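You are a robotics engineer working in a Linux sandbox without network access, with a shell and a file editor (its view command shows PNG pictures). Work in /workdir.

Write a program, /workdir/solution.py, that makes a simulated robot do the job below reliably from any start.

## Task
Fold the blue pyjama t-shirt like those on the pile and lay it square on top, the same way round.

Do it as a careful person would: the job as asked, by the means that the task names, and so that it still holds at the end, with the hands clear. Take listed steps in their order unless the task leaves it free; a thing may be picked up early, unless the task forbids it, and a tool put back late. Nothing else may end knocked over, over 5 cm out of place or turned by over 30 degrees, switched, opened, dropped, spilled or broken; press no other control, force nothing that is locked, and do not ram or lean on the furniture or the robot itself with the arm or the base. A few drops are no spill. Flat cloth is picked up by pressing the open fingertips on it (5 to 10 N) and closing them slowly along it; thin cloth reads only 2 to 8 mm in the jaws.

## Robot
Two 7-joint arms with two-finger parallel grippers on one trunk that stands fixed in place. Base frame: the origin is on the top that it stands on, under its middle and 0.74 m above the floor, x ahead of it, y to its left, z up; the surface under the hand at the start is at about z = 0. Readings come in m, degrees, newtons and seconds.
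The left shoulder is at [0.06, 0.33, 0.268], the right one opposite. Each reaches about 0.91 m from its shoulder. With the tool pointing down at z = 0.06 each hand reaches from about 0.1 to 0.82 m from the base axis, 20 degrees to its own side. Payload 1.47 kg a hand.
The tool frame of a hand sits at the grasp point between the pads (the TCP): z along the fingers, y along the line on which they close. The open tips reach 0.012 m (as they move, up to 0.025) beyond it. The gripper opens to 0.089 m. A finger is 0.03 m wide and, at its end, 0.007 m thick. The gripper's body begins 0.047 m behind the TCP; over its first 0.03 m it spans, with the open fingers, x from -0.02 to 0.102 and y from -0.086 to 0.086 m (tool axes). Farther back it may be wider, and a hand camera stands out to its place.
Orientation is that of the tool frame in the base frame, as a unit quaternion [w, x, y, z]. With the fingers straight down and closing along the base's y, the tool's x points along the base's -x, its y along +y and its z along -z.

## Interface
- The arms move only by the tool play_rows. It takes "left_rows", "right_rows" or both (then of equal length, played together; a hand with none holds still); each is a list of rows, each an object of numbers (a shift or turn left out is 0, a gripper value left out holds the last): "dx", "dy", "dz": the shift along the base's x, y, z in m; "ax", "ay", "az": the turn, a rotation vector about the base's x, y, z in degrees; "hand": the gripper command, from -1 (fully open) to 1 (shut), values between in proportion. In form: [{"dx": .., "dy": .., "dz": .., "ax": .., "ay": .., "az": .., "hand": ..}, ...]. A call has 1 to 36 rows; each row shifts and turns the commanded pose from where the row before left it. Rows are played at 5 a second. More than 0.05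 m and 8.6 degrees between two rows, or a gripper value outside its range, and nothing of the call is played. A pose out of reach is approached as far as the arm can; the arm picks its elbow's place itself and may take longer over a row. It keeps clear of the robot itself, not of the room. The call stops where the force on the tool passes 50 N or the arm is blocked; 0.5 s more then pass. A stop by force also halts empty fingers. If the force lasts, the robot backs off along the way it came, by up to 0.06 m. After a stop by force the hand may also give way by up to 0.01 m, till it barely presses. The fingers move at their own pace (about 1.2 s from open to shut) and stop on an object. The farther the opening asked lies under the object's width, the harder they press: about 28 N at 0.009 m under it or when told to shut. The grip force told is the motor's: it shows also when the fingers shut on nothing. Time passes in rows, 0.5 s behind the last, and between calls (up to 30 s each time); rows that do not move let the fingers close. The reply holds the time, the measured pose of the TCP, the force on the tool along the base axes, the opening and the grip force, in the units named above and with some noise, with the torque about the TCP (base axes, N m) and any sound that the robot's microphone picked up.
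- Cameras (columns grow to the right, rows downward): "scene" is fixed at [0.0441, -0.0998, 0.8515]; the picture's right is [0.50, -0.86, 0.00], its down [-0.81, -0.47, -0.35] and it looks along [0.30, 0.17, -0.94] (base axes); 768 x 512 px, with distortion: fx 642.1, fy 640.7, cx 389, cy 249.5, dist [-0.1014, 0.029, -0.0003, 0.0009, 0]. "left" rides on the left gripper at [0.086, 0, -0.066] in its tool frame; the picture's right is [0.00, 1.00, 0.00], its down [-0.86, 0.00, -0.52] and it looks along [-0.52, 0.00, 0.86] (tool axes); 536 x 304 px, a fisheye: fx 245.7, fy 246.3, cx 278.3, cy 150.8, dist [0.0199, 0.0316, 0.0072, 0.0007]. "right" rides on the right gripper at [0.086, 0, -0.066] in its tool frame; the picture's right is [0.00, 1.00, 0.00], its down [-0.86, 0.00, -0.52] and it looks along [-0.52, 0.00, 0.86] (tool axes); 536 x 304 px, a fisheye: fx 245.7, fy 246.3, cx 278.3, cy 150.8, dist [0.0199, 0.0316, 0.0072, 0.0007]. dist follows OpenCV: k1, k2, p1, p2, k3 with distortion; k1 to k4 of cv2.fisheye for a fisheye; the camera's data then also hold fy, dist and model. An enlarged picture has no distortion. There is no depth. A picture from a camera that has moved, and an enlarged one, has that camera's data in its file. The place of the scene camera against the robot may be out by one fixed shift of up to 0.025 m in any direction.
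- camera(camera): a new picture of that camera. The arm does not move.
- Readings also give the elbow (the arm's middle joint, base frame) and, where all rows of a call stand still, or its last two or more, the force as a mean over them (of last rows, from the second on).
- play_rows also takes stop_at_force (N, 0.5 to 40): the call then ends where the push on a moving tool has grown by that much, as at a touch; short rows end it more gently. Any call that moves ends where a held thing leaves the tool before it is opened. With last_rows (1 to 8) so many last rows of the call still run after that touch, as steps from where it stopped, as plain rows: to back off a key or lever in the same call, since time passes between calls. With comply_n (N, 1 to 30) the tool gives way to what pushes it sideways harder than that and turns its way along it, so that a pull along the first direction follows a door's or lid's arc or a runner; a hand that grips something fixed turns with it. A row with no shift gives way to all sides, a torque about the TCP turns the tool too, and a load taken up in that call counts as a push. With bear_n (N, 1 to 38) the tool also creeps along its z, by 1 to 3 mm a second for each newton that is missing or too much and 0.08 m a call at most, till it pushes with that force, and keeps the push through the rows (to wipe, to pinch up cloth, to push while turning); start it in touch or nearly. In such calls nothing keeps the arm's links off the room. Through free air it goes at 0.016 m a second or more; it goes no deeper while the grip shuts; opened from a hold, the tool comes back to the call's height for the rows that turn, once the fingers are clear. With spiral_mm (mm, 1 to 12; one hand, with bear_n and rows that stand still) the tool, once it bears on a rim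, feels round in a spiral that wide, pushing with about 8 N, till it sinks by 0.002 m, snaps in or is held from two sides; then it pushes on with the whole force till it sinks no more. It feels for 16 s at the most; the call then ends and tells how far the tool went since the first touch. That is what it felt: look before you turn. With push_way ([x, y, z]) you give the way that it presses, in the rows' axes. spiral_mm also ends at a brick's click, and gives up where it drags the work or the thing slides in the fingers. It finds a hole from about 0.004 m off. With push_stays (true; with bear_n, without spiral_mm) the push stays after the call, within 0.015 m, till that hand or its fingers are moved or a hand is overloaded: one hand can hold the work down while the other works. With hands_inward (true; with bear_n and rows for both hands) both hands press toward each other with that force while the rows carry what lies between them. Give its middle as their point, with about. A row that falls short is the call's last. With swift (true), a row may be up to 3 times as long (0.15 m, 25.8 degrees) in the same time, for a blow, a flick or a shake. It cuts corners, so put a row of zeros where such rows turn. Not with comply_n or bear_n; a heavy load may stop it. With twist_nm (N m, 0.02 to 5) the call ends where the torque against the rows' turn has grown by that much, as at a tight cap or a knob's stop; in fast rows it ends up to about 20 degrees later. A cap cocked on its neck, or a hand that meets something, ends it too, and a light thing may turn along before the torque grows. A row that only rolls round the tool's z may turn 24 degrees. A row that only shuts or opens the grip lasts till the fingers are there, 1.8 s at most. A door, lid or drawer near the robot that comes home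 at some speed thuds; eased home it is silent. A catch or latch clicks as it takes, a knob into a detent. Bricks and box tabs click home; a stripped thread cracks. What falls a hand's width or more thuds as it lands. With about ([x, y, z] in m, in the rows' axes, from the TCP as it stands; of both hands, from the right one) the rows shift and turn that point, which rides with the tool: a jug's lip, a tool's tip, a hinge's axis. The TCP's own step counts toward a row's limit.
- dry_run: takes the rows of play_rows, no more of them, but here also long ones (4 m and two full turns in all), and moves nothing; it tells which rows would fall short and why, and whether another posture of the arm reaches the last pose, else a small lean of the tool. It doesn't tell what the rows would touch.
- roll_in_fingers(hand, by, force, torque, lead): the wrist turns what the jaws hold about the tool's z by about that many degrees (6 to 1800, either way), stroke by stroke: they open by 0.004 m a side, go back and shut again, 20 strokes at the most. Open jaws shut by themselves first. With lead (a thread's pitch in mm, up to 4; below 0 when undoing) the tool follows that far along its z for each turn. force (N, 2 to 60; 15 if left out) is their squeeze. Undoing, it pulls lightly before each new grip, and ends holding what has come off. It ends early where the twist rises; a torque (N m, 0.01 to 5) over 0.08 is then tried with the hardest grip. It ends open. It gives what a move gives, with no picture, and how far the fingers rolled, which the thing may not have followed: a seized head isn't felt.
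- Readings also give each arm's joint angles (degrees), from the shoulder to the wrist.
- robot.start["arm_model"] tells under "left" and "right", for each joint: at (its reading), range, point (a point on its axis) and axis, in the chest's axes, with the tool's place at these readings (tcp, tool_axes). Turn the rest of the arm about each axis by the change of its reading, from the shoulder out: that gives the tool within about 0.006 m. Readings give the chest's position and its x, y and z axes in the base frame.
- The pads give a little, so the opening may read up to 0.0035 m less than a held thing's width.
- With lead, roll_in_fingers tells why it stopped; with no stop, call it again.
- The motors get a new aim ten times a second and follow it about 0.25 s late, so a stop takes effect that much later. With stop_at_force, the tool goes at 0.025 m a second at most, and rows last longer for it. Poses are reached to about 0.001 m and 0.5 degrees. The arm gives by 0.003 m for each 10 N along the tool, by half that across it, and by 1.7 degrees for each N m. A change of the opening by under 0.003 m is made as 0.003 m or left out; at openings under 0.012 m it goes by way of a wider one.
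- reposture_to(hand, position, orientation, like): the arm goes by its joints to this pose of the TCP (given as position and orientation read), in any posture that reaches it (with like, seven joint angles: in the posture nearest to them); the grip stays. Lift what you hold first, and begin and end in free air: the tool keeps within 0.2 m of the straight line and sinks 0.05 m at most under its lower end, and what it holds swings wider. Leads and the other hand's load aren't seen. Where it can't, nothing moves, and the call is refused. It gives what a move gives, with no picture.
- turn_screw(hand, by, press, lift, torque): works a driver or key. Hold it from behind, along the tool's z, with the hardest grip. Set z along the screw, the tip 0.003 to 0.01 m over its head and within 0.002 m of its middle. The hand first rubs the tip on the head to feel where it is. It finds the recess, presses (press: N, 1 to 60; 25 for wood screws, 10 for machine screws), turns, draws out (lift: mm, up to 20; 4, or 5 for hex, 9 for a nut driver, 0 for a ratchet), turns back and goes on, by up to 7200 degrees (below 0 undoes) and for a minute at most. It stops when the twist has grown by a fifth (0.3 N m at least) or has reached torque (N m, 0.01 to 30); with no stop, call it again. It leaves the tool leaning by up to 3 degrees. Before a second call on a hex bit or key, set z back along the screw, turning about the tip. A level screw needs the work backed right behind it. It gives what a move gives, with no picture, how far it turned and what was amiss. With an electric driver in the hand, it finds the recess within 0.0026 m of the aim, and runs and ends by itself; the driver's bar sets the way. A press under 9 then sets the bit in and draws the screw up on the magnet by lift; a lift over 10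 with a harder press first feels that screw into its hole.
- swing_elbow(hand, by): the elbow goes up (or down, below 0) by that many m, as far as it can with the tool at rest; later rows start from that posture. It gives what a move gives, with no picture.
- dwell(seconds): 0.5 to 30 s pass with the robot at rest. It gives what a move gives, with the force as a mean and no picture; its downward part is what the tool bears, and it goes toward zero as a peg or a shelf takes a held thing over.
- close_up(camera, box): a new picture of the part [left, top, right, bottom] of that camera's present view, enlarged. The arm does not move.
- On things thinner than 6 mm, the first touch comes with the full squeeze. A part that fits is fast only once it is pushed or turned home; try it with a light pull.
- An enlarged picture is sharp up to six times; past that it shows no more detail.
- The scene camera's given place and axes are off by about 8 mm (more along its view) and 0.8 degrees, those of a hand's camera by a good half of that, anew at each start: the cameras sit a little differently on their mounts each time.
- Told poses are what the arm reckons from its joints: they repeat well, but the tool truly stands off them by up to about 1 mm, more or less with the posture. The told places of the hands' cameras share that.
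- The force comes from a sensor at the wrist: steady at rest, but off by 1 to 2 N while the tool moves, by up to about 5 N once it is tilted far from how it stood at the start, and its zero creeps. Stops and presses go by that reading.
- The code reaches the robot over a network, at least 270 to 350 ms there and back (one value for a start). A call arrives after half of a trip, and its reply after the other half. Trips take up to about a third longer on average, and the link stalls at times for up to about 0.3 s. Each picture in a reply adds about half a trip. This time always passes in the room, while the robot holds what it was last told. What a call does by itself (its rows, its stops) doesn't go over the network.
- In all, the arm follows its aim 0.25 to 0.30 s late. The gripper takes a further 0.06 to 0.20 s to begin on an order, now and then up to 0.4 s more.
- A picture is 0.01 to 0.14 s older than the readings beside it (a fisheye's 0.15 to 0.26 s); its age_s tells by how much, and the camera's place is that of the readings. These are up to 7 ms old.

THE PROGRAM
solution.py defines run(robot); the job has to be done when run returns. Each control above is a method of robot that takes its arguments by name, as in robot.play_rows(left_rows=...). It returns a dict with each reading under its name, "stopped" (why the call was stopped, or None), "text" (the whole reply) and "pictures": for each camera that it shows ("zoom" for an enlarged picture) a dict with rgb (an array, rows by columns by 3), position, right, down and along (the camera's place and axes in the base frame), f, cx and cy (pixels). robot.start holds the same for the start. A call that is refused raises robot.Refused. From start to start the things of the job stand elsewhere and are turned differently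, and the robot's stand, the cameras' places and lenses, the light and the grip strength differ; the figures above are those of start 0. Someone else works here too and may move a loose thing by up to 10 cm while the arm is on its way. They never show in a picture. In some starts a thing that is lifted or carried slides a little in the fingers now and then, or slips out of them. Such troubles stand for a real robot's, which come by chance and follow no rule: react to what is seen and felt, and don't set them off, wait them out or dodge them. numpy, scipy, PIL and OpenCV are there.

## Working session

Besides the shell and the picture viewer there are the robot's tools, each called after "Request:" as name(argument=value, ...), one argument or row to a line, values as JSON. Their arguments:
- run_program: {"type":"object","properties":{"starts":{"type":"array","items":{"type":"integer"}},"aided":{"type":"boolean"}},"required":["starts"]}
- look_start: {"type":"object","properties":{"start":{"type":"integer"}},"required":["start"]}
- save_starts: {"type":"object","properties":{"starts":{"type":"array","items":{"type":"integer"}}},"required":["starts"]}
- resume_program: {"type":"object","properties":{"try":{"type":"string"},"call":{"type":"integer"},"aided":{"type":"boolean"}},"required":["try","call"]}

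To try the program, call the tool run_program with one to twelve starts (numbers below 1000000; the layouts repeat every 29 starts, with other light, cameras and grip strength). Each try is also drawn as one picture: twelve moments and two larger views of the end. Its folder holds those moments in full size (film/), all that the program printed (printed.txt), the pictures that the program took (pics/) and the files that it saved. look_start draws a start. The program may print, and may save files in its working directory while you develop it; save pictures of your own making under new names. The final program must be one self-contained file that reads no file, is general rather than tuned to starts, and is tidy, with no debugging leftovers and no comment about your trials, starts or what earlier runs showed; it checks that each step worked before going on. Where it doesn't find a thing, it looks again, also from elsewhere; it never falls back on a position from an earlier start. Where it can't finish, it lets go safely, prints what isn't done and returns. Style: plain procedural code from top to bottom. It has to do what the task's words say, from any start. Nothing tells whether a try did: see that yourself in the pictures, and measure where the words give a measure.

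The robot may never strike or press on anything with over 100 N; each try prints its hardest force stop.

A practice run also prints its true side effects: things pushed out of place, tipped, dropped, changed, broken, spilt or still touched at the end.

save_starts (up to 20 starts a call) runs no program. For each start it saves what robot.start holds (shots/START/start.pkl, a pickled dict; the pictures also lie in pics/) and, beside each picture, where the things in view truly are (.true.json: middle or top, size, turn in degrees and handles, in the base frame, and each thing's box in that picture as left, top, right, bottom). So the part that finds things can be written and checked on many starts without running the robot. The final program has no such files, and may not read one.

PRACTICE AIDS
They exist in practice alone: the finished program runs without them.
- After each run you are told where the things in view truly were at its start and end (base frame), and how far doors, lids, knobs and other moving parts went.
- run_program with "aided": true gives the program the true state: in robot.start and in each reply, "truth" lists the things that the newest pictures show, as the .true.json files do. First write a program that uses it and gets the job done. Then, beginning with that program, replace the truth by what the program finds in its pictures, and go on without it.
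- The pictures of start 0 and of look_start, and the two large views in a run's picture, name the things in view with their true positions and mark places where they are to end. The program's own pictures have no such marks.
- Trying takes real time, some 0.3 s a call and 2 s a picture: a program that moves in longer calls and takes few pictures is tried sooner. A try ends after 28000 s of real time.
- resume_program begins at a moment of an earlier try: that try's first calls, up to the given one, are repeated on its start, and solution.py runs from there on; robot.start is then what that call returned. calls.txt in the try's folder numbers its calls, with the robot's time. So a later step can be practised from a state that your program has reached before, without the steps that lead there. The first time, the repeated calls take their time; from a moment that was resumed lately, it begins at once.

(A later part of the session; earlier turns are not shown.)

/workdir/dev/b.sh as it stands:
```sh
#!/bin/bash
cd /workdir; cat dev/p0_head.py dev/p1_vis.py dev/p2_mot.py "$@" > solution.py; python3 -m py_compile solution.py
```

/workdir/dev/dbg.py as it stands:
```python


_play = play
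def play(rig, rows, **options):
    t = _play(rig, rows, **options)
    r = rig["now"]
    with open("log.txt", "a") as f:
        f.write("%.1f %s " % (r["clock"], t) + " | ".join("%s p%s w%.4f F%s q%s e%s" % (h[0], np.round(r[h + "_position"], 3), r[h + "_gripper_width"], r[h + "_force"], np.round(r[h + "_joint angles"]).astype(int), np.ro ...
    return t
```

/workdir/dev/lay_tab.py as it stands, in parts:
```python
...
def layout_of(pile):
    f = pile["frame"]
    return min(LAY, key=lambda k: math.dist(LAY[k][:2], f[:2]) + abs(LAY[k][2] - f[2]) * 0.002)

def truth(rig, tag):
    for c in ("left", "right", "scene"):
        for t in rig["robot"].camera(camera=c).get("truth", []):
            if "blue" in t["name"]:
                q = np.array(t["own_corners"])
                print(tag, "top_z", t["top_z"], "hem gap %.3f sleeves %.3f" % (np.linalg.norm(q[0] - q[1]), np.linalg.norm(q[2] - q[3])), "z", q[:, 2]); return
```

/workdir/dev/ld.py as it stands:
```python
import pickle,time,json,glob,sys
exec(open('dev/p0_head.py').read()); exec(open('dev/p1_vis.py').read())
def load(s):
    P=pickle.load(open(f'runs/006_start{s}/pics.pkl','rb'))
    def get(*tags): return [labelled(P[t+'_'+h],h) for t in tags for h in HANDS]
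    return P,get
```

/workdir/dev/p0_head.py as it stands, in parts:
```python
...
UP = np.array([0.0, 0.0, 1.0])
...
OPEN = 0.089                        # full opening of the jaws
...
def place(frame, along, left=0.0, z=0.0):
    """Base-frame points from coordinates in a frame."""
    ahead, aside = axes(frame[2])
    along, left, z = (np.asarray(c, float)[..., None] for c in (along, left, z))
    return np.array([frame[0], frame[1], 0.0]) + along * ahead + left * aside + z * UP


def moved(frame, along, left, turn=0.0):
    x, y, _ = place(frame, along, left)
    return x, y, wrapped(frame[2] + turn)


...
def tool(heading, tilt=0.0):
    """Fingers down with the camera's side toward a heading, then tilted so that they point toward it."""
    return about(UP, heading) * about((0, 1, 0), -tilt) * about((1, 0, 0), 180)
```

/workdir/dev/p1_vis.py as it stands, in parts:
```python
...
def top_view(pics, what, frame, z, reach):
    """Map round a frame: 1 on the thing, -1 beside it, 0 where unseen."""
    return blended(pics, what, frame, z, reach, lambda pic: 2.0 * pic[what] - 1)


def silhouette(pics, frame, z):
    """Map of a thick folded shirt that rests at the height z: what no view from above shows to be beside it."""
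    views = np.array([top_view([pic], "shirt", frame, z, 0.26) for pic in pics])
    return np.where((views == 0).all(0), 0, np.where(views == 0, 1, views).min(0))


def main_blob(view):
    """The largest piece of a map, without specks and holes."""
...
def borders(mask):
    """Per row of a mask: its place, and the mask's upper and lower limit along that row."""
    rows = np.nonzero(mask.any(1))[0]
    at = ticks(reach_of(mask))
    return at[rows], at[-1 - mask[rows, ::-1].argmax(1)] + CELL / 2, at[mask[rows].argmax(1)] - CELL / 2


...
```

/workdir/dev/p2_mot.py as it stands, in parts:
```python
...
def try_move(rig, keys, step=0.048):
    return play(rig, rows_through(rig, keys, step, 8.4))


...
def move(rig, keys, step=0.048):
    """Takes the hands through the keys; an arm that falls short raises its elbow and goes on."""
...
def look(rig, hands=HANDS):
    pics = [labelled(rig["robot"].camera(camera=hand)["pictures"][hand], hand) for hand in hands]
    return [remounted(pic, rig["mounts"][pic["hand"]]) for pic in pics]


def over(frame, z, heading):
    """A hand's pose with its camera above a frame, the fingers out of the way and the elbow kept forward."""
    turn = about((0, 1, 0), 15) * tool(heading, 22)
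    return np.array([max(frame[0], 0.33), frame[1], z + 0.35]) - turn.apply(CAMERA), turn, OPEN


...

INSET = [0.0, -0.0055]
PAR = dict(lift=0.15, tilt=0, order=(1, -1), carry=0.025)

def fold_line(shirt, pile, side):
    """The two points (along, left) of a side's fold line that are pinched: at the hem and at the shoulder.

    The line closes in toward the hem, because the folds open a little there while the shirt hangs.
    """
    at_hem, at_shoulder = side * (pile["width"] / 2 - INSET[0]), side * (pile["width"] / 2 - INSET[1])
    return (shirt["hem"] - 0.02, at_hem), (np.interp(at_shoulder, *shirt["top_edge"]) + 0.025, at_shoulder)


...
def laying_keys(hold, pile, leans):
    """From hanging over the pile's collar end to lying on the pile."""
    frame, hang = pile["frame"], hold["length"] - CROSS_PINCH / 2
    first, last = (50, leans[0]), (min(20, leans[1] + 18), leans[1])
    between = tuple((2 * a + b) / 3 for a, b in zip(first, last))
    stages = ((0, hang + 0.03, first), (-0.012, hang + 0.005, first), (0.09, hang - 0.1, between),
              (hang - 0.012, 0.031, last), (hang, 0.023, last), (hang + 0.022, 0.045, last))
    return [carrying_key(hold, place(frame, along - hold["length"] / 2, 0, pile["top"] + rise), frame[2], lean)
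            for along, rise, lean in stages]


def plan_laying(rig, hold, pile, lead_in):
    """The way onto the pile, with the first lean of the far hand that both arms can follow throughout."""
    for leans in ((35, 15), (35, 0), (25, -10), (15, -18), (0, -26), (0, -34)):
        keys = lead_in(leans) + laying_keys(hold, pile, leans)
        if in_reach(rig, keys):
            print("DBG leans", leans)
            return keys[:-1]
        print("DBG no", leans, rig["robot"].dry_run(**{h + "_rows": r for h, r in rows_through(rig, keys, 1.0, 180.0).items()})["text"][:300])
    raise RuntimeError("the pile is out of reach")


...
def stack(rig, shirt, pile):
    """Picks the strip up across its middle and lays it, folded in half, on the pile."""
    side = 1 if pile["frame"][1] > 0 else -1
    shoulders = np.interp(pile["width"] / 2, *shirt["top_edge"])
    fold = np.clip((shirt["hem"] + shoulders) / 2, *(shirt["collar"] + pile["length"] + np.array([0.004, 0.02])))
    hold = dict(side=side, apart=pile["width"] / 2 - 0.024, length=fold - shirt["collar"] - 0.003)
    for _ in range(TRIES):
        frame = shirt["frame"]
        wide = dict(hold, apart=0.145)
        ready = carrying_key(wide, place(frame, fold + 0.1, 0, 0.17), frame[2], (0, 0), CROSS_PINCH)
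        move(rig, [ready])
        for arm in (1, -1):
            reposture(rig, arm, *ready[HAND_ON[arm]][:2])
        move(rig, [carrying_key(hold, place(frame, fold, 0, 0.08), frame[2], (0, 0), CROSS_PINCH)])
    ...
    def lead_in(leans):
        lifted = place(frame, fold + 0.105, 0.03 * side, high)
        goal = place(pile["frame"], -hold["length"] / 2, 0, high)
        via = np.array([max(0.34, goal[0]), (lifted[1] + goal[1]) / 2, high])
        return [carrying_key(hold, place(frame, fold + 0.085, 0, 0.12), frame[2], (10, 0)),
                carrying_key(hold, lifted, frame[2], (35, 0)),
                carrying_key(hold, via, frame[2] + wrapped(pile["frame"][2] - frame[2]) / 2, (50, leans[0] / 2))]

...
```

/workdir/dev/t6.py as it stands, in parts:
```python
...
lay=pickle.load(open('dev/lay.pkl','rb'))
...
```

```bash
cd /workdir; ls runs | tr '\n' ' '; cat dev/rv.py; cat dev/lay_tab.py | cut -c1-300; ls runs/010_start*/ | head -30
```

```text
003_start0 004_start7 005_start15 005_start28 005_start3 005_start35 006_start14 006_start15 006_start2 006_start22 006_start6 006_start8 008_start14 008_start15 008_start24 008_start25 008_start39 008_start6 009_start0 009_start1 009_start13 009_start18 009_start19 009_start2 009_start20 009_start26 009_start27 009_start3 009_start4 009_start5 010_start0 010_start1 010_start12 010_start13 010_start17 010_start2 010_start20 010_start21 010_start22 010_start3 010_start4 010_start5 # rv.py <run number> [strip]: final packets of a batch, rectified, with the pile's true outline
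import os,re
exec(open('dev/ld.py').read())
lay=pickle.load(open('dev/lay.pkl','rb'))
def pics_of(d):
    out=[]
    for f in sorted(glob.glob(d+'/pics/*.png')):
        n,h=os.path.basename(f)[:-4].split('_')
        if h in HANDS and int(n)>0:
            p=json.load(open(f[:-4]+'.json')); p['rgb']=cv2.imread(f)[...,::-1].copy(); p['n']=int(n); out.append((p,h))
    return out
def calibrated(d):
    ps=[labelled(p,h) for p,h in pics_of(d)]; E=calibrate(ps[:8])
    return [remounted(p,E[p['hand']]) for p in ps]
def rect(p,fr,z,a0,a1,l,res):
    al,le=np.meshgrid(np.arange(a0,a1,-res),np.arange(l,-l,-res),indexing='ij')
    u,v=(c.astype(np.float32) for c in project(p,place(fr,al,le,z))); return cv2.remap(p['rgb'],u,v,1)
if __name__=='__main__':
    ims=[]; res=0.001
    dirs=sorted(glob.glob('runs/%03d_start*'%int(sys.argv[1])),key=lambda d:int(d.split('start')[1]))
    for d in dirs:
        s=int(d.split('start')[1]); ps=calibrated(d); fr=lay[s%29]; row_=[]
        for h in HANDS:
            p=[p for p in ps if p['hand']==h][-1]
            im=rect(p,fr,0.072,.145,-.145,.125,res)
            if h=='left': cv2.rectangle(im,(int((.125-.0945)/res),int((.145-.1145)/res)),(int((.125+.0945)/res),int((.145+.1145)/res)),(255,0,0),1); cv2.putText(im,str(s),(4,16),0,0.6,(255,0,0),2)
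            row_.append(im[:290,:250])
        ims.append(np.hstack(row_))
    while len(ims)%3: ims.append(np.zeros_like(ims[0]))
    cv2.imwrite('dev/o.png',np.vstack([np.hstack(ims[i:i+3]) for i in range(0,len(ims),3)])[...,::-1])

LAY = {0: (0.368, 0.332, -25.0), 1: (0.34, 0.421, -2.0), 2: (0.366, 0.33, -16.0), 3: (0.335, 0.382, -10.0), 4: (0.329, 0.38, 15.0), 5: (0.304, 0.38, 10.0), 7: (0.363, 0.379, -26.0), 8: (0.324, 0.404, 30.0), 9: (0.289, 0.38, -24.0), 10: (0.342, 0.418, -24.0), 11: (0.342, 0.347, -22.0), 12: (0.302, 0.

def layout_of(pile):
    f = pile["frame"]
    return min(LAY, key=lambda k: math.dist(LAY[k][:2], f[:2]) + abs(LAY[k][2] - f[2]) * 0.002)

def truth(rig, tag):
    for c in ("left", "right", "scene"):
        for t in rig["robot"].camera(camera=c).get("truth", []):
            if "blue" in t["name"]:
                q = np.array(t["own_corners"])
                print(tag, "top_z", t["top_z"], "hem gap %.3f sleeves %.3f" % (np.linalg.norm(q[0] - q[1]), np.linalg.norm(q[2] - q[3])), "z", q[:, 2]); return
runs/010_start0/:
calls.txt
film
film.png
log.txt
out.txt
pics
printed.txt
solution.py

runs/010_start1/:
calls.txt
film
film.png
log.txt
out.txt
pics
printed.txt
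solution.py

runs/010_start12/:
calls.txt
film
film.png
log.txt
out.txt
pics
printed.txt
solution.py
```

View /workdir/dev/o.png

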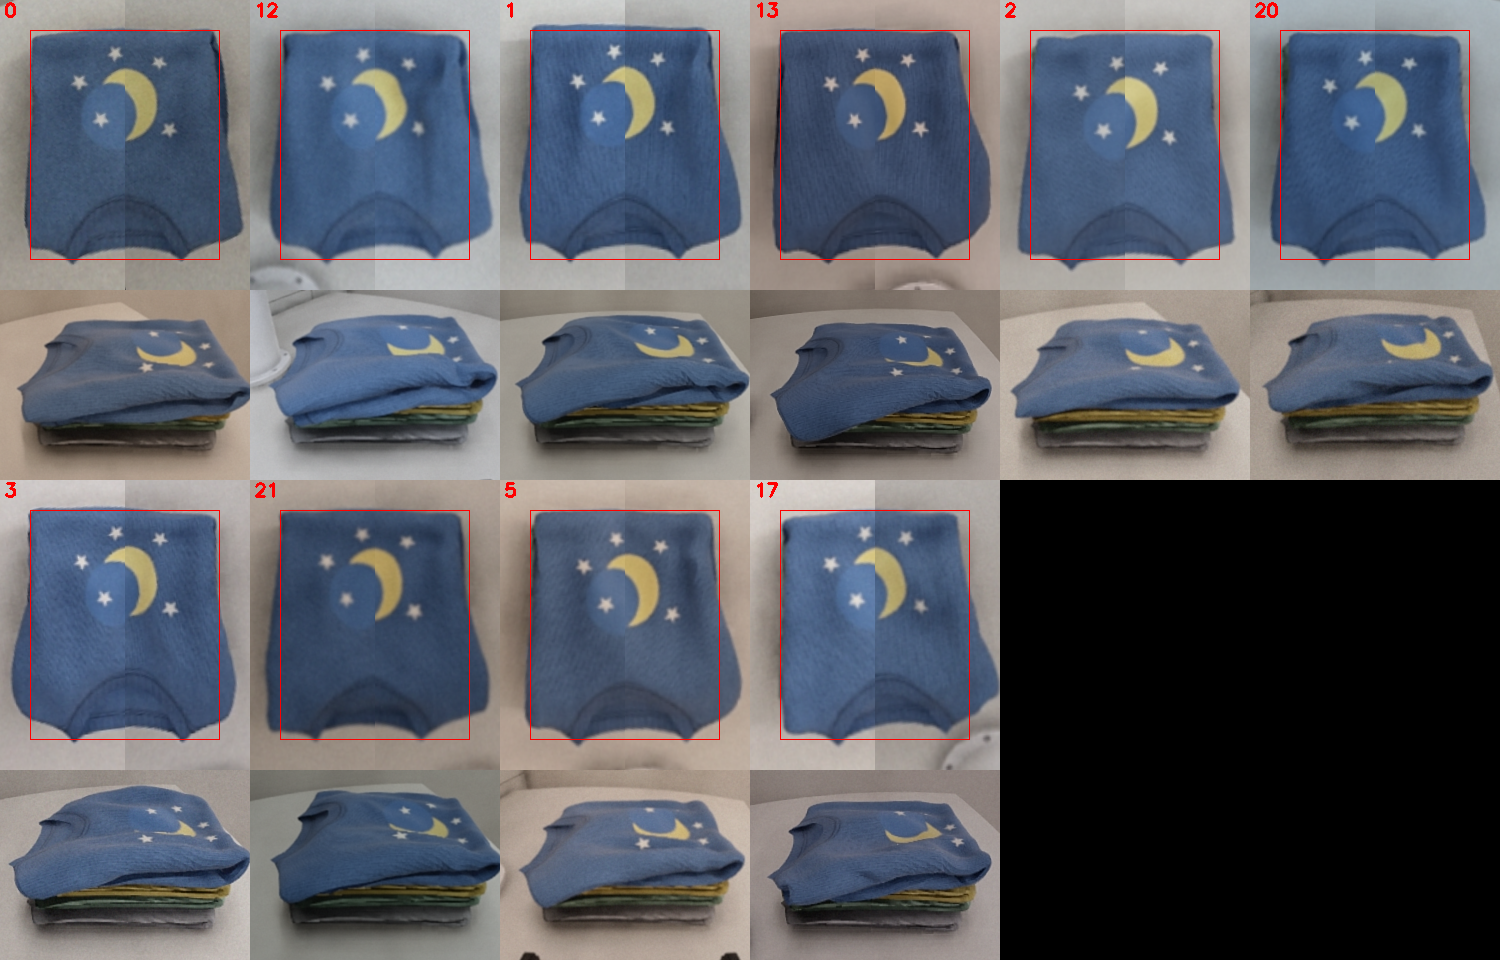

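```bash
cd /workdir; cat dev/e4.py; cat runs/010_start2/out.txt runs/010_start20/out.txt; cat runs/010_start2/calls.txt | cut -c1-110
```

```text
H = np.array([0.5145, -0.034, 0]); A = np.array([0.9975, 0.071, 0]); B = np.array([-0.071, 0.9975, 0]); Z = np.array([0, 0, 1.0])
T = {}
def note(r):
    for t in r.get('truth', []):
        T[t['name'].split()[0] + t['name'].split()[1]] = t
def truth(tag, cam='scene'):
    note(S['robot'].camera(camera=cam))
    t = T['bluepyjama']
    print(tag, 't=%.0f' % S['r']['clock'], {k: v for k, v in t.items() if k not in ('name', 'box', 'corners', 'own_corners', 'neck')}, end=' ')
    if 'own_corners' in t: print('frame', ' '.join('(%.3f %.3f %.3f)' % ((np.array(c) - H) @ A, (np.array(c) - H) @ B, c[2]) for c in t['own_corners'] + [t['neck']]))
def status(tag=''):
    r = S['r']
    print(tag, 't=%.1f' % r['clock'], *['| %s z %.3f Fz %s w %.4f' % (h[0], r[h+'_position'][2], r[h+'_force'][2], r[h+'_gripper_width']) for h in ('left', 'right')])

def pinch(hands, w, shift):
    still(hands, 5, bear_n=7, push_way=[0, 0, -1])
    ws = list(np.linspace(w, 0.014, max(2, int(round((w - 0.014) / 0.005)) + 1))[1:]) + [0.0, 0.0, 0.0]
    rows, last = [], w
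    for x in ws:
        d = shift * (last - max(x, 0.004)) / 2; last = max(x, 0.004)
        rows.append(dict(dx=float(d[0]), dy=float(d[1]), hand=grip(x)))
    play({h: rows for h in hands}, bear_n=7, push_way=[0, 0, -1]); status('shut')

def sidefold(side, lat, w=0.04, lift=0.15):
    hem, sh = ('left', 'right') if side > 0 else ('right', 'left')
    P = {hem: H - 0.02 * A + lat * B, sh: H - 0.403 * A + lat * B}
    R = tool(4); out = side * B
    path({h: [(P[h] + 0.14 * Z, R, w)] for h in P}); both('hover%d' % side); path({h: [(P[h] + 0.033 * Z, R, w)] for h in P})
    pinch(P, w, -out)
    def at(d, z, w=None): return {h: (P[h] - (d + 0.018) * out + z * Z, None, w) for h in P}
    def go(pts, **kw): path({h: [at(*p)[h] for p in pts] for h in P}, **kw)
    go([(lift * 0.95, lift + 0.025)], step=0.02)
    go([(0.004, 0.042), (0, 0.036)], step=0.015)
    go([(-0.004, 0.037, 0.015), (-0.008, 0.038, 0.03), (-0.012, 0.042, 0.04), (-0.02, 0.06, 0.04), (-0.02, 0.1, 0.04)], step=0.05)
    return hem, sh


import pickle
PICS = {}
def both(tag):
    for c in ('left', 'right'):
        r = S['robot'].camera(camera=c); note(r); PICS[tag + '_' + c] = r['pictures'][c]
    PICS[tag + '_truth'] = dict(T); PICS[tag + '_r'] = {k: v for k, v in S['r'].items() if k not in ('pictures', 'truth')}
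    pickle.dump(PICS, open('pics.pkl', 'wb'))

def run(robot):
    S['robot'] = robot; S['r'] = robot.start; note(robot.start)
    for c in ('left', 'right', 'scene'): PICS['start_' + c] = robot.start['pictures'][c]
    path({'left': [((0.37, 0.22, 0.32), tool(-90, 36, -90), None)], 'right': [((0.35, -0.35, 0.32), tool(90, 36, 90), None)]}); both('side')
    path({'left': [((0.37, 0.44, 0.32), tool(-60, 31, -60), None)], 'right': [((0.45, -0.15, 0.3), tool(30, 15, 30), None)]}); both('pile')
    path({'left': [((0.47, 0.15, 0.28), tool(4), None)], 'right': [((0.44, -0.2, 0.28), tool(4), None)]}); both('far')
    y = T['foldedyellow']; c = np.r_[y['centre'][:2], 0]; al = y['yaw'] - 90
    var = int(y['yaw']) % 3
    sidefold(1, 0.0945)
    path({'left': [((0.44, 0.12, 0.24), None, None)], 'right': [((0.2, -0.08, 0.16), None, None)]})
    path({'left': [((0.44, 0.12, 0.26), None, None)], 'right': [((0.44, -0.2, 0.26), None, None)]}); both('fold1')
    truth('fold1')
    sh = (np.array(T['bluepyjama']['neck']) - H) @ B
    path({'left': [((0.25, 0.05, 0.18), None, None)], 'right': [((0.48, -0.2, 0.2), None, None)]})
    sidefold(-1, sh - 0.0945)
    a = np.array([math.cos(math.radians(al)), math.sin(math.radians(al)), 0]); b = np.cross(Z, a); g = 0.07
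    far = np.linalg.norm((c + 0.095 * a - g * b)[:2] - (0.06, -0.33))
    tilt = 45 if far > 0.75 else 30
    path({'left': [((0.2, 0.0, 0.17), tool(30), None), ((0.34, 0.1, 0.24), tool(94), None)], 'right': [((0.48, -0.17, 0.17), tool(30), None), ((0.35, -0.2, 0.24), tool(94, tilt, 94), None)]})
    both('fold2'); truth('fold2')
    sh = (np.array(T['bluepyjama']['neck']) - H) @ B
    M = H - 0.215 * A + sh * B; w = 0.055
    off = {'left': g, 'right': -g}; Rs = {'left': tool(94), 'right': tool(94, tilt, 94)}
    path({h: [(M + off[h] * B + 0.1 * Z, Rs[h], w), (M + off[h] * B + 0.038 * Z, Rs[h], w)] for h in off})
    pinch(off, w, A)
    M = M + 0.025 * A
    tip = {h: Rs[h].inv().apply(-0.026 * Z) for h in off}
    def key(P, ang, lean, ww=None):
        t = Rot.from_rotvec(math.radians(ang - 4) * Z); bb = t.apply(B); out = {}
        for h in off:
            R = Rot.from_rotvec(math.radians(lean[h == 'right']) * bb) * t * Rs[h]
            out[h] = (P + off[h] * bb - R.apply(tip[h]), R, ww)
        return out
    def go(ks, **kw): return path({h: [k[h] for k in ks] for h in off}, **kw)
    near = c - 0.1145 * a; zp = 0.062; Lh = 0.229 - w / 2
    def at(u, hh): return near + u * a + (zp + hh) * Z
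    go([key(M + 0.06 * A + 0.12 * Z, 4, (10, 0)), key(M + 0.08 * A + 0.03 * B + 0.29 * Z, 4, (35, 0))], step=0.025); both('lifted')
    go([key(np.array([0.34, 0.2, 0.295]), (al + 4) / 2, (50, 0)), key(at(0.0, Lh + 0.03), al, (50, 0))], step=0.025); both('over'); truth('over')
    fwd = -18 if far > 0.8 else 0; le = (0, 25, 25)[var]; re = fwd if far > 0.74 or var < 2 else 20; he = (0.02, 0.02, 0.026)[var]
    go([key(at(-0.012, Lh + 0.005), al, (50, 0)), key(at(0.09, Lh - 0.10), al, (35, 0)), key(at(Lh - 0.012, he + 0.008), al, (le, re)), key(at(Lh, he), al, (le, re))], step=0.015)
    both('down'); truth('down'); status()
    go([key(at(Lh + du, he + dh), al, (le, re), ww) for du, dh, ww in [(0.004, 0.001, 0.02), (0.008, 0.003, 0.035), (0.012, 0.007, 0.05), (0.02, 0.025, 0.05), (0.02, 0.07, 0.05)]])
    path({'left': [(pos('left') + 0.05 * Z, None, 0.089), (c + 0.3 * Z + 0.04 * b + 0.03 * a, tool(al + 90, 15, al + 90), 0.089)], 'right': [(pos('right') + 0.03 * Z - 0.1 * b, None, 0.089), ((0.42, 0.05, 0.25), tool(94, 45, 94), 0.089)]})
    both('end')
    path({'left': [(c + 0.25 * Z + 0.07 * a, tool(al, 15, al), 0.089)]}); both('end2')
    truth('end'); print('var', var, 'tilt', tilt, 'far %.3f' % far, 'min elbow', S['elbow'])
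V 2 0.089 0.0945 {'tilt': 25}
DBG [ 0.2904 -0.0486  3.8   ] [  0.3663   0.3312 -14.2471]
DBG fold misfit 0.005 [ 0.292  -0.0429  3.3   ]
DBG fold misfit 0.009 [ 0.2959 -0.0417  4.05  ]
strip [0.176 0.178 0.178 0.177 0.18 ]
strip top_z 0.024 hem gap 0.059 sleeves 0.082 z [0.002 0.002 0.001 0.005]
DBG leans (35, 15)
lifted top_z 0.311 hem gap 0.085 sleeves 0.054 z [0.099 0.1   0.145 0.144]
over top_z 0.309 hem gap 0.086 sleeves 0.049 z [0.1   0.105 0.149 0.146]
DBG pile now [-0.0019  0.0005  0.    ]
DBG box {'near': -0.127, 'far': 0.109, 'width': 0.188, 'middle': 0.001, 'turn': -0.564, 'juts': 0.015} pile 0.222 0.178 top 0.059
end top_z 0.095 hem gap 0.093 sleeves 0.047 z [0.073 0.068 0.067 0.079]
V 2 0.089 0.0945 {'tilt': 25}
DBG [ 0.2915 -0.0494  3.8   ] [ 0.3829  0.3397 12.5463]
DBG fold misfit 0.006 [ 0.2929 -0.0413  3.8   ]
DBG fold misfit 0.010 [ 0.295  -0.0432  3.8   ]
strip [0.174 0.171 0.172 0.176 0.184]
strip top_z 0.024 hem gap 0.045 sleeves 0.080 z [0.002 0.001 0.001 0.005]
DBG leans (35, 15)
lifted top_z 0.311 hem gap 0.092 sleeves 0.060 z [0.09  0.101 0.143 0.158]
over top_z 0.313 hem gap 0.092 sleeves 0.049 z [0.093 0.106 0.146 0.159]
DBG pile now [-0.0004  0.002   0.    ]
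DBG box {'near': -0.121, 'far': 0.111, 'width': 0.186, 'middle': 0.001, 'turn': 1.108, 'juts': 0.016} pile 0.218 0.178 top 0.061
end top_z 0.099 hem gap 0.102 sleeves 0.039 z [0.066 0.078 0.067 0.084]
1 0.2 s camera
2 0.8 s camera
3 5.5 s reposture_to
4 9.7 s reposture_to
5 10.1 s camera
6 10.8 s camera
7 14.5 s play_rows
8 15.0 s camera
9 15.6 s camera
10 18.7 s play_rows
11 19.1 s camera
12 19.7 s camera
13 25.4 s play_rows
14 27.5 s reposture_to
15 29.0 s play_rows
16 29.4 s camera
17 30.0 s camera
18 31.9 s play_rows
19 33.8 s play_rows
20 36.5 s play_rows
21 39.3 s play_rows
22 43.0 s play_rows
23 45.7 s play_rows
24 48.7 s play_rows
25 49.1 s camera
26 49.7 s camera
27 53.8 s play_rows
28 56.3 s reposture_to
29 57.6 s play_rows
30 58.1 s camera
31 58.6 s camera
32 60.3 s play_rows
33 62.2 s play_rows
34 65.2 s play_rows
35 68.1 s play_rows
36 71.9 s play_rows
37 73.8 s play_rows
38 77.6 s play_rows
39 77.9 s camera
40 78.5 s camera
41 79.5 s camera
42 80.1 s camera
43 80.7 s camera
44 85.0 s play_rows
45 86.8 s reposture_to
46 88.9 s reposture_to
47 91.4 s play_rows
48 91.8 s camera
49 92.3 s camera
50 94.8 s play_rows
51 96.8 s play_rows
52 100.0 s play_rows
53 100.5 s dry_run
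54 104.1 s play_rows
55 104.4 s camera
56 110.0 s play_rows
57 110.4 s camera
58 110.9 s camera
59 111.5 s camera
60 117.0 s play_rows
61 118.9 s play_rows
62 121.5 s play_rows
63 121.9 s camera
64 123.9 s play_rows
65 124.4 s camera
66 126.5 s play_rows
67 128.7 s play_rows
68 129.2 s camera
69 129.7 s camera
```

View /workdir/runs/010_start20/film.png

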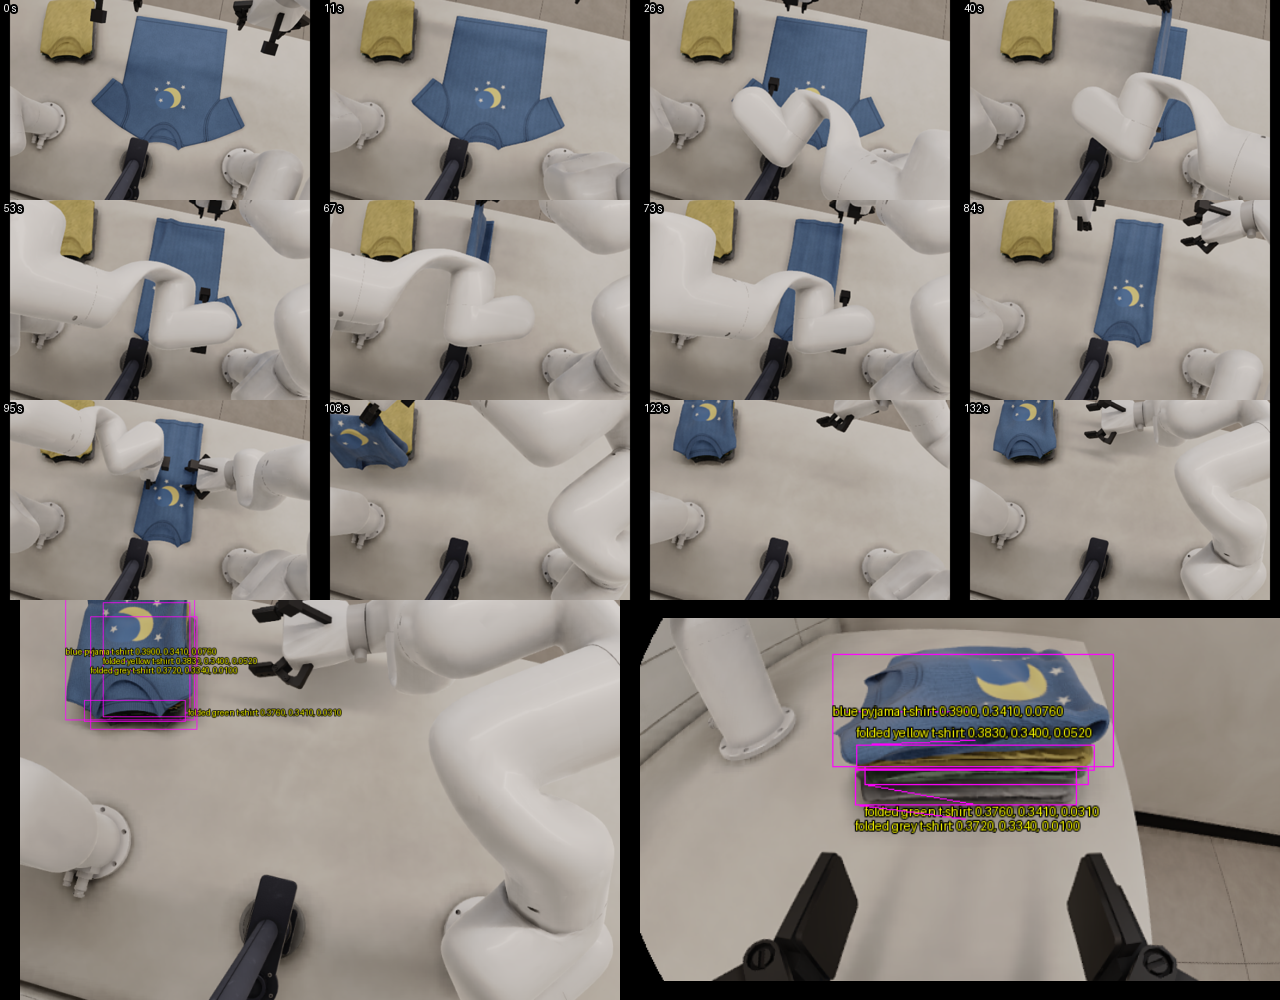

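```bash
cd /workdir; python3 - <<'E'
s=open('dev/p2_mot.py').read()
s=s.replace('''INSET = [0.0, -0.0055]
PAR = dict(lift=0.15, tilt=0, order=(1, -1), carry=0.025)''','''PAR = dict(lift=0.15, tilt=25, order=(1, -1), carry=0.025, line={1: (0, 0.0055), -1: (0, 0.0055)}, apart=0.024, up=(0.085, 0.105), lean=50,
           leans=((35, 15), (35, 0), (25, -10), (15, -18), (0, -26), (0, -34)))''')
s=s.replace('''side * (pile["width"] / 2 - INSET[0]), side * (pile["width"] / 2 - INSET[1])''','''(side * (pile["width"] / 2 + extra) for extra in PAR["line"][side])''')
s=s.replace('''for leans in ((35, 15), (35, 0), (25, -10), (15, -18), (0, -26), (0, -34)):''','''for leans in PAR["leans"]:''')
s=s.replace('''pile["width"] / 2 - 0.024, length''','''pile["width"] / 2 - PAR["apart"], length''')
s=s.replace("fold + 0.105, 0.03 * side, high","fold + PAR['up'][1], 0.03 * side, high").replace("fold + 0.085, 0, 0.12","fold + PAR['up'][0], 0, 0.12")
s=s.replace("first, last = (50, leans[0])","first, last = (PAR['lean'], leans[0])").replace("(50, leans[0] / 2)","(PAR['lean'], leans[0] / 2)")
open('dev/p2_mot.py','w').write(s)
E
cat > dev/x2.py <<'E'


VAR = {
 0: dict(line={1: (0, .0055), -1: (0, -.001)}),
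 1: dict(apart=0.015),
 2: dict(leans=((0, 0), (15, 0), (25, -10), (15, -18), (0, -26), (0, -34))),
 3: dict(up=(0.02, 0.06)),
 4: dict(apart=0.04),
 5: dict(line={1: (0, .002), -1: (0, .002)}, tilt=35),
}
_survey = survey
def survey(rig):
    shirt, pile = _survey(rig)
    pile["width"] = 0.178
    rig["lay"] = layout_of(pile)
    PAR.update(VAR[rig["lay"] % 6])
    print("V", rig["lay"] % 6, VAR[rig["lay"] % 6])
    return shirt, pile

def HOOK(rig, tag):
    if tag == "lifted": truth(rig, tag)

_stack = stack
def stack(rig, shirt, pile):
    a, l, r = borders(main_blob(top_view(look(rig), "shirt", shirt["frame"], 0.01, 0.34)))
    print("strip", np.round(np.interp(shirt["hem"] - np.arange(.02, .42, .096), a, l - r), 3)); truth(rig, "strip")
    _stack(rig, shirt, pile)

def profile(rig, pile, tag, order):
    pics = []
    for s in order:
        move(rig, [{"left": over(moved(pile["frame"], 0.08, 0.09 * s), pile["top"], 90)}])
        pics += look(rig, ["left"])
    a, l, r = borders(main_blob(silhouette(pics, pile["frame"], pile["top"] + 0.008)))
    at = np.array([-.09, -.06, -.03, .01, .05, .09])
    print(tag, "L", np.round(1e3 * np.interp(at, a, l)).astype(int), "R", np.round(-1e3 * np.interp(at, a, r)).astype(int), "max %.0f %.0f" % (1e3 * l.max(), -1e3 * r.min()), "ends %.0f %.0f" % (1e3 * a[0], 1e3 * a[-1]))

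def inspect(rig, pile):
    f = pile["frame"]
    profile(rig, pile, "before", (1, -1))
    move(rig, [{"left": over(moved(f, 0.08, 0.17), pile["top"], 90)}])
    tilt, dz, depth = ((45, 0.006, 0.08), (65, 0.004, 0.07))[rig["lay"] // 6 % 2]
    turn = tool(f[2] + 90, tilt)
    def key(lat, z): return {"right": (place(f, -0.055, -lat, pile["top"] + z) - turn.apply(0.02 * UP), turn, 0.06)}
    move(rig, [key(0.2, 0.08), key(0.15, dz)])
    t = try_move(rig, [key(depth, dz)], 0.01); print("tuck", tilt, dz, depth, t, rig["now"]["right_force"])
    look(rig, ["left"])
    move(rig, [key(0.15, dz)], 0.02)
    move(rig, [{"right": (place(f, 0, -0.27, 0.11), tool(f[2] + 90, 75), OPEN)}])
    profile(rig, pile, "after ", (1, -1))
    truth(rig, "end"); look(rig, ["right"])

_print = print
def print(*a, **k):
    with open("out.txt", "a") as f: _print(*a, file=f)
    if str(a[0]).startswith("Not"): _print(*a)
E
dev/b.sh dev/dbg.py dev/lay_tab.py dev/x2.py; python3 -c "
import pickle; l=pickle.load(open('dev/lay.pkl','rb')); print({k:tuple(round(x,2) for x in v) for k,v in sorted(l.items())})"
```

```text
{0: (0.37, 0.33, -25.0), 1: (0.34, 0.42, -2.0), 2: (0.37, 0.33, -16.0), 3: (0.34, 0.38, -10.0), 4: (0.33, 0.38, 15.0), 5: (0.3, 0.38, 10.0), 6: (0.39, 0.43, 16.0), 7: (0.36, 0.38, -26.0), 8: (0.32, 0.4, 30.0), 9: (0.29, 0.38, -24.0), 10: (0.34, 0.42, -24.0), 11: (0.34, 0.35, -22.0), 12: (0.3, 0.35, 30.0), 13: (0.3, 0.35, -4.0), 14: (0.29, 0.42, -29.0), 15: (0.28, 0.38, 17.0), 16: (0.36, 0.4, 23.0), 17: (0.28, 0.43, -8.0), 18: (0.33, 0.43, 16.0), 19: (0.33, 0.33, -7.0), 20: (0.38, 0.34, 12.0), 21: (0.33, 0.38, -12.0), 22: (0.33, 0.43, -25), 23: (0.39, 0.35, 17.0), 24: (0.32, 0.43, -20.0), 25: (0.35, 0.32, 29.0), 26: (0.34, 0.35, 2.0), 27: (0.28, 0.36, -21.0), 28: (0.37, 0.28, -9.0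)}
```

Request:
run_program(
  starts=[0,18,1,7,2,20,3,9,4,10,5,11],
  aided=true,
)

```text
start 0: the program ran to its end; ended at 140 s after 77 calls; force stops 0; side effects: none; picture: runs/011_start0/film.png
truly, at the start (base frame, m): blue pyjama t-shirt middle [0.284, -0.05, 0.002], its own corners (two of the hem, then the upper outer ends) [[0.526, -0.2, 0.002], [0.503, 0.132, 0.002], [0.152, 0.193, 0.003], [0.187, -0.31, 0.003]], the middle of its top edge [0.081, -0.065, 0.002], 100% lying open; folded yellow t-shirt middle [0.368, 0.332, 0.052], turned 65.0 degrees; folded green t-shirt middle [0.369, 0.337, 0.031], turned 66.0 degrees; folded grey t-shirt middle [0.362, 0.332, 0.01], turned 64.0 degrees
truly, at the end (base frame, m): blue pyjama t-shirt middle [0.379, 0.332, 0.077], its own corners (two of the hem, then the upper outer ends) [[0.27, 0.314, 0.064], [0.318, 0.397, 0.068], [0.334, 0.329, 0.072], [0.341, 0.388, 0.087]], the middle of its top edge [0.274, 0.376, 0.064], 29% lying open; folded yellow t-shirt middle [0.372, 0.336, 0.052], turned 63.0 degrees; folded green t-shirt middle [0.369, 0.337, 0.031], turned 66.0 degrees; folded grey t-shirt middle [0.362, 0.333, 0.01], turned 63.0 degrees

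start 18: the program ran to its end; ended at 137 s after 79 calls; force stops 0; side effects: none; picture: runs/011_start18/film.png
truly, at the start (base frame, m): blue pyjama t-shirt middle [0.284, -0.05, 0.002], its own corners (two of the hem, then the upper outer ends) [[0.526, -0.2, 0.002], [0.503, 0.132, 0.002], [0.152, 0.193, 0.003], [0.187, -0.31, 0.003]], the middle of its top edge [0.081, -0.065, 0.002], 100% lying open; folded yellow t-shirt middle [0.331, 0.43, 0.052], turned 106.0 degrees
truly, at the end (base frame, m): blue pyjama t-shirt middle [0.34, 0.45, 0.076], its own corners (two of the hem, then the upper outer ends) [[0.26, 0.364, 0.069], [0.252, 0.471, 0.08], [0.287, 0.429, 0.076], [0.276, 0.461, 0.092]], the middle of its top edge [0.232, 0.417, 0.064], 29% lying open; folded green t-shirt middle [0.324, 0.436, 0.031], turned 107.0 degrees; folded grey t-shirt middle [0.321, 0.426, 0.01], turned 105.0 degrees; folded yellow t-shirt middle [0.33, 0.447, 0.052], turned 103.0 degrees

start 1: the program ran to its end; ended at 143 s after 77 calls; force stops 0; side effects: none; picture: runs/011_start1/film.png
truly, at the start (base frame, m): blue pyjama t-shirt middle [0.284, -0.05, 0.002], its own corners (two of the hem, then the upper outer ends) [[0.526, -0.2, 0.002], [0.503, 0.132, 0.002], [0.152, 0.193, 0.003], [0.187, -0.31, 0.003]], the middle of its top edge [0.081, -0.065, 0.002], 100% lying open; folded yellow t-shirt middle [0.34, 0.421, 0.052], turned 88.0 degrees; folded green t-shirt middle [0.337, 0.429, 0.031], turned 89.0 degrees; folded grey t-shirt middle [0.331, 0.425, 0.01], turned 86.0 degrees
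truly, at the end (base frame, m): blue pyjama t-shirt middle [0.354, 0.422, 0.078], its own corners (two of the hem, then the upper outer ends) [[0.27, 0.369, 0.069], [0.279, 0.466, 0.075], [0.314, 0.423, 0.068], [0.281, 0.435, 0.07]], the middle of its top edge [0.239, 0.421, 0.064], 29% lying open; folded yellow t-shirt middle [0.342, 0.425, 0.052], turned 85.0 degrees; folded green t-shirt middle [0.337, 0.43, 0.031], turned 89.0 degrees; folded grey t-shirt middle [0.332, 0.426, 0.01], turned 86.0 degrees

start 7: the program ran to its end; ended at 131 s after 72 calls; force stops 0; side effects: none; picture: runs/011_start7/film.png
truly, at the start (base frame, m): blue pyjama t-shirt middle [0.284, -0.05, 0.002], its own corners (two of the hem, then the upper outer ends) [[0.526, -0.2, 0.002], [0.503, 0.132, 0.002], [0.152, 0.193, 0.003], [0.187, -0.31, 0.003]], the middle of its top edge [0.081, -0.065, 0.002], 100% lying open; folded yellow t-shirt middle [0.363, 0.379, 0.052], turned 64.0 degrees; folded green t-shirt middle [0.365, 0.383, 0.031], turned 65.0 degrees; folded grey t-shirt middle [0.358, 0.379, 0.01], turned 62.0 degrees
truly, at the end (base frame, m): blue pyjama t-shirt middle [0.373, 0.373, 0.076], its own corners (two of the hem, then the upper outer ends) [[0.265, 0.346, 0.065], [0.318, 0.424, 0.088], [0.331, 0.402, 0.068], [0.316, 0.411, 0.077]], the middle of its top edge [0.272, 0.42, 0.064], 30% lying open; folded yellow t-shirt middle [0.364, 0.379, 0.052], turned 64.0 degrees; folded green t-shirt middle [0.365, 0.383, 0.031], turned 65.0 degrees; folded grey t-shirt middle [0.358, 0.379, 0.01], turned 62.0 degrees
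Not done: a move was cut short (right hand out of reach, approached as far as the arm can: row 1 (row 1: the arm would meet the robot's body; short by 0.034 m and 0.0 degrees))

start 2: the program ran to its end; ended at 139 s after 77 calls; force stops 0; side effects: none; picture: runs/011_start2/film.png
truly, at the start (base frame, m): blue pyjama t-shirt middle [0.284, -0.05, 0.002], its own corners (two of the hem, then the upper outer ends) [[0.526, -0.2, 0.002], [0.503, 0.132, 0.002], [0.152, 0.193, 0.003], [0.187, -0.31, 0.003]], the middle of its top edge [0.081, -0.065, 0.002], 100% lying open; folded yellow t-shirt middle [0.366, 0.33, 0.052], turned 74.0 degrees; folded green t-shirt middle [0.365, 0.342, 0.031], turned 75.0 degrees; folded grey t-shirt middle [0.358, 0.336, 0.01], turned 73.0 degrees
truly, at the end (base frame, m): blue pyjama t-shirt middle [0.378, 0.335, 0.075], its own corners (two of the hem, then the upper outer ends) [[0.283, 0.302, 0.068], [0.323, 0.392, 0.084], [0.321, 0.325, 0.07], [0.328, 0.379, 0.075]], the middle of its top edge [0.263, 0.37, 0.064], 29% lying open; folded yellow t-shirt middle [0.371, 0.336, 0.052], turned 72.0 degrees; folded green t-shirt middle [0.365, 0.342, 0.031], turned 75.0 degrees; folded grey t-shirt middle [0.359, 0.336, 0.01], turned 73.0 degrees

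start 20: the program ran to its end; ended at 143 s after 77 calls; force stops 0; side effects: none; picture: runs/011_start20/film.png
truly, at the start (base frame, m): blue pyjama t-shirt middle [0.284, -0.05, 0.002], its own corners (two of the hem, then the upper outer ends) [[0.526, -0.2, 0.002], [0.503, 0.132, 0.002], [0.152, 0.193, 0.003], [0.187, -0.31, 0.003]], the middle of its top edge [0.081, -0.065, 0.002], 100% lying open; folded yellow t-shirt middle [0.383, 0.34, 0.052], turned 102.0 degrees; folded green t-shirt middle [0.376, 0.341, 0.031], turned 103.0 degrees; folded grey t-shirt middle [0.372, 0.334, 0.01], turned 100.0 degrees
truly, at the end (base frame, m): blue pyjama t-shirt middle [0.393, 0.358, 0.076], its own corners (two of the hem, then the upper outer ends) [[0.329, 0.279, 0.067], [0.315, 0.371, 0.076], [0.353, 0.348, 0.067], [0.329, 0.377, 0.081]], the middle of its top edge [0.274, 0.341, 0.064], 30% lying open; folded green t-shirt middle [0.376, 0.342, 0.031], turned 103.0 degrees; folded grey t-shirt middle [0.372, 0.334, 0.01], turned 100.0 degrees; folded yellow t-shirt middle [0.385, 0.357, 0.052], turned 97.0 degrees

start 3: the program ran to its end; ended at 146 s after 77 calls; force stops 0; side effects: none; picture: runs/011_start3/film.png
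truly, at the start (base frame, m): blue pyjama t-shirt middle [0.284, -0.05, 0.002], its own corners (two of the hem, then the upper outer ends) [[0.526, -0.2, 0.002], [0.503, 0.132, 0.002], [0.152, 0.193, 0.003], [0.187, -0.31, 0.003]], the middle of its top edge [0.081, -0.065, 0.002], 100% lying open; folded yellow t-shirt middle [0.335, 0.382, 0.052], turned 80.0 degrees; folded green t-shirt middle [0.333, 0.396, 0.031], turned 81.0 degrees; folded grey t-shirt middle [0.327, 0.39, 0.01], turned 78.0 degrees
truly, at the end (base frame, m): blue pyjama t-shirt middle [0.345, 0.385, 0.076], its own corners (two of the hem, then the upper outer ends) [[0.267, 0.346, 0.076], [0.264, 0.435, 0.075], [0.294, 0.398, 0.067], [0.288, 0.406, 0.084]], the middle of its top edge [0.233, 0.402, 0.064], 29% lying open; folded yellow t-shirt middle [0.338, 0.387, 0.052], turned 78.0 degrees; folded green t-shirt middle [0.333, 0.397, 0.031], turned 81.0 degrees; folded grey t-shirt middle [0.327, 0.39, 0.01], turned 78.0 degrees

start 9: the program ran to its end; ended at 127 s after 67 calls; force stops 0; side effects: none; picture: runs/011_start9/film.png
truly, at the start (base frame, m): blue pyjama t-shirt middle [0.284, -0.05, 0.002], its own corners (two of the hem, then the upper outer ends) [[0.526, -0.2, 0.002], [0.503, 0.132, 0.002], [0.152, 0.193, 0.003], [0.187, -0.31, 0.003]], the middle of its top edge [0.081, -0.065, 0.002], 100% lying open; folded yellow t-shirt middle [0.289, 0.38, 0.052], turned 66.0 degrees; folded green t-shirt middle [0.29, 0.385, 0.031], turned 67.0 degrees; folded grey t-shirt middle [0.283, 0.38, 0.01], turned 65.0 degrees
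truly, at the end (base frame, m): blue pyjama t-shirt middle [0.295, 0.377, 0.076], its own corners (two of the hem, then the upper outer ends) [[0.181, 0.353, 0.065], [0.227, 0.452, 0.069], [0.241, 0.397, 0.069], [0.219, 0.397, 0.076]], the middle of its top edge [0.194, 0.423, 0.064], 30% lying open; folded yellow t-shirt middle [0.289, 0.379, 0.052], turned 66.0 degrees; folded green t-shirt middle [0.291, 0.385, 0.031], turned 67.0 degrees; folded grey t-shirt middle [0.283, 0.38, 0.01], turned 65.0 degrees
Not done: a move was cut short (stopped in row 6 (right hand): the arm was blocked (upper arm on something outside); the commanded pose is now the measured one)

start 4: the program ran to its end; ended at 147 s after 79 calls; force stops 0; side effects: none; picture: runs/011_start4/film.png
truly, at the start (base frame, m): blue pyjama t-shirt middle [0.284, -0.05, 0.002], its own corners (two of the hem, then the upper outer ends) [[0.526, -0.2, 0.002], [0.503, 0.132, 0.002], [0.152, 0.193, 0.003], [0.187, -0.31, 0.003]], the middle of its top edge [0.081, -0.065, 0.002], 100% lying open; folded yellow t-shirt middle [0.329, 0.38, 0.052], turned 105.0 degrees; folded green t-shirt middle [0.322, 0.383, 0.031], turned 106.0 degrees; folded grey t-shirt middle [0.318, 0.374, 0.01], turned 104.0 degrees
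truly, at the end (base frame, m): blue pyjama t-shirt middle [0.344, 0.385, 0.076], its own corners (two of the hem, then the upper outer ends) [[0.272, 0.334, 0.072], [0.262, 0.406, 0.07], [0.303, 0.342, 0.071], [0.274, 0.385, 0.083]], the middle of its top edge [0.235, 0.353, 0.064], 29% lying open; folded yellow t-shirt middle [0.33, 0.382, 0.052], turned 104.0 degrees; folded green t-shirt middle [0.322, 0.383, 0.031], turned 106.0 degrees; folded grey t-shirt middle [0.318, 0.374, 0.01], turned 103.0 degrees

start 10: the program ran to its end; ended at 133 s after 72 calls; force stops 0; side effects: none; picture: runs/011_start10/film.png
truly, at the start (base frame, m): blue pyjama t-shirt middle [0.284, -0.05, 0.002], its own corners (two of the hem, then the upper outer ends) [[0.526, -0.2, 0.002], [0.503, 0.132, 0.002], [0.152, 0.193, 0.003], [0.187, -0.31, 0.003]], the middle of its top edge [0.081, -0.065, 0.002], 100% lying open; folded yellow t-shirt middle [0.342, 0.418, 0.052], turned 66.0 degrees; folded green t-shirt middle [0.343, 0.424, 0.031], turned 67.0 degrees; folded grey t-shirt middle [0.336, 0.419, 0.01], turned 65.0 degrees
truly, at the end (base frame, m): blue pyjama t-shirt middle [0.353, 0.418, 0.076], its own corners (two of the hem, then the upper outer ends) [[0.263, 0.422, 0.069], [0.291, 0.498, 0.069], [0.297, 0.431, 0.078], [0.298, 0.422, 0.077]], the middle of its top edge [0.25, 0.468, 0.064], 29% lying open; folded yellow t-shirt middle [0.342, 0.418, 0.052], turned 66.0 degrees; folded green t-shirt middle [0.343, 0.424, 0.031], turned 67.0 degrees; folded grey t-shirt middle [0.336, 0.419, 0.01], turned 65.0 degrees
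Not done: a move was cut short (right hand out of reach, approached as far as the arm can: row 1 (row 1: the arm would meet the robot's body; short by 0.037 m and 0.0 degrees))

start 5: the program ran to its end; ended at 142 s after 77 calls; force stops 0; side effects: none; picture: runs/011_start5/film.png
truly, at the start (base frame, m): blue pyjama t-shirt middle [0.284, -0.05, 0.002], its own corners (two of the hem, then the upper outer ends) [[0.526, -0.2, 0.002], [0.503, 0.132, 0.002], [0.152, 0.193, 0.003], [0.187, -0.31, 0.003]], the middle of its top edge [0.081, -0.065, 0.002], 100% lying open; folded yellow t-shirt middle [0.304, 0.38, 0.052], turned 100.0 degrees; folded green t-shirt middle [0.298, 0.381, 0.031], turned 101.0 degrees; folded grey t-shirt middle [0.293, 0.374, 0.01], turned 98.0 degrees
truly, at the end (base frame, m): blue pyjama t-shirt middle [0.314, 0.39, 0.076], its own corners (two of the hem, then the upper outer ends) [[0.23, 0.329, 0.065], [0.22, 0.416, 0.067], [0.275, 0.381, 0.067], [0.247, 0.404, 0.076]], the middle of its top edge [0.195, 0.375, 0.064], 29% lying open; folded yellow t-shirt middle [0.308, 0.388, 0.052], turned 96.0 degrees; folded green t-shirt middle [0.298, 0.382, 0.031], turned 100.0 degrees; folded grey t-shirt middle [0.293, 0.374, 0.01], turned 98.0 degrees

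start 11: the program ran to its end; ended at 131 s after 72 calls; force stops 0; side effects: none; picture: runs/011_start11/film.png
truly, at the start (base frame, m): blue pyjama t-shirt middle [0.284, -0.05, 0.002], its own corners (two of the hem, then the upper outer ends) [[0.526, -0.2, 0.002], [0.503, 0.132, 0.002], [0.152, 0.193, 0.003], [0.187, -0.31, 0.003]], the middle of its top edge [0.081, -0.065, 0.002], 100% lying open; folded yellow t-shirt middle [0.342, 0.347, 0.052], turned 68.0 degrees; folded green t-shirt middle [0.343, 0.354, 0.031], turned 69.0 degrees; folded grey t-shirt middle [0.336, 0.349, 0.01], turned 66.0 degrees
truly, at the end (base frame, m): blue pyjama t-shirt middle [0.351, 0.345, 0.076], its own corners (two of the hem, then the upper outer ends) [[0.243, 0.329, 0.072], [0.273, 0.432, 0.072], [0.306, 0.336, 0.069], [0.3, 0.384, 0.076]], the middle of its top edge [0.247, 0.385, 0.064], 29% lying open; folded yellow t-shirt middle [0.342, 0.347, 0.052], turned 68.0 degrees; folded green t-shirt middle [0.343, 0.354, 0.031], turned 69.0 degrees; folded grey t-shirt middle [0.336, 0.349, 0.01], turned 66.0 degrees
Not done: a move was cut short (right hand out of reach, approached as far as the arm can: row 1 (row 1: the arm would meet the robot's body; short by 0.029 m and 0.0 degrees))
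```

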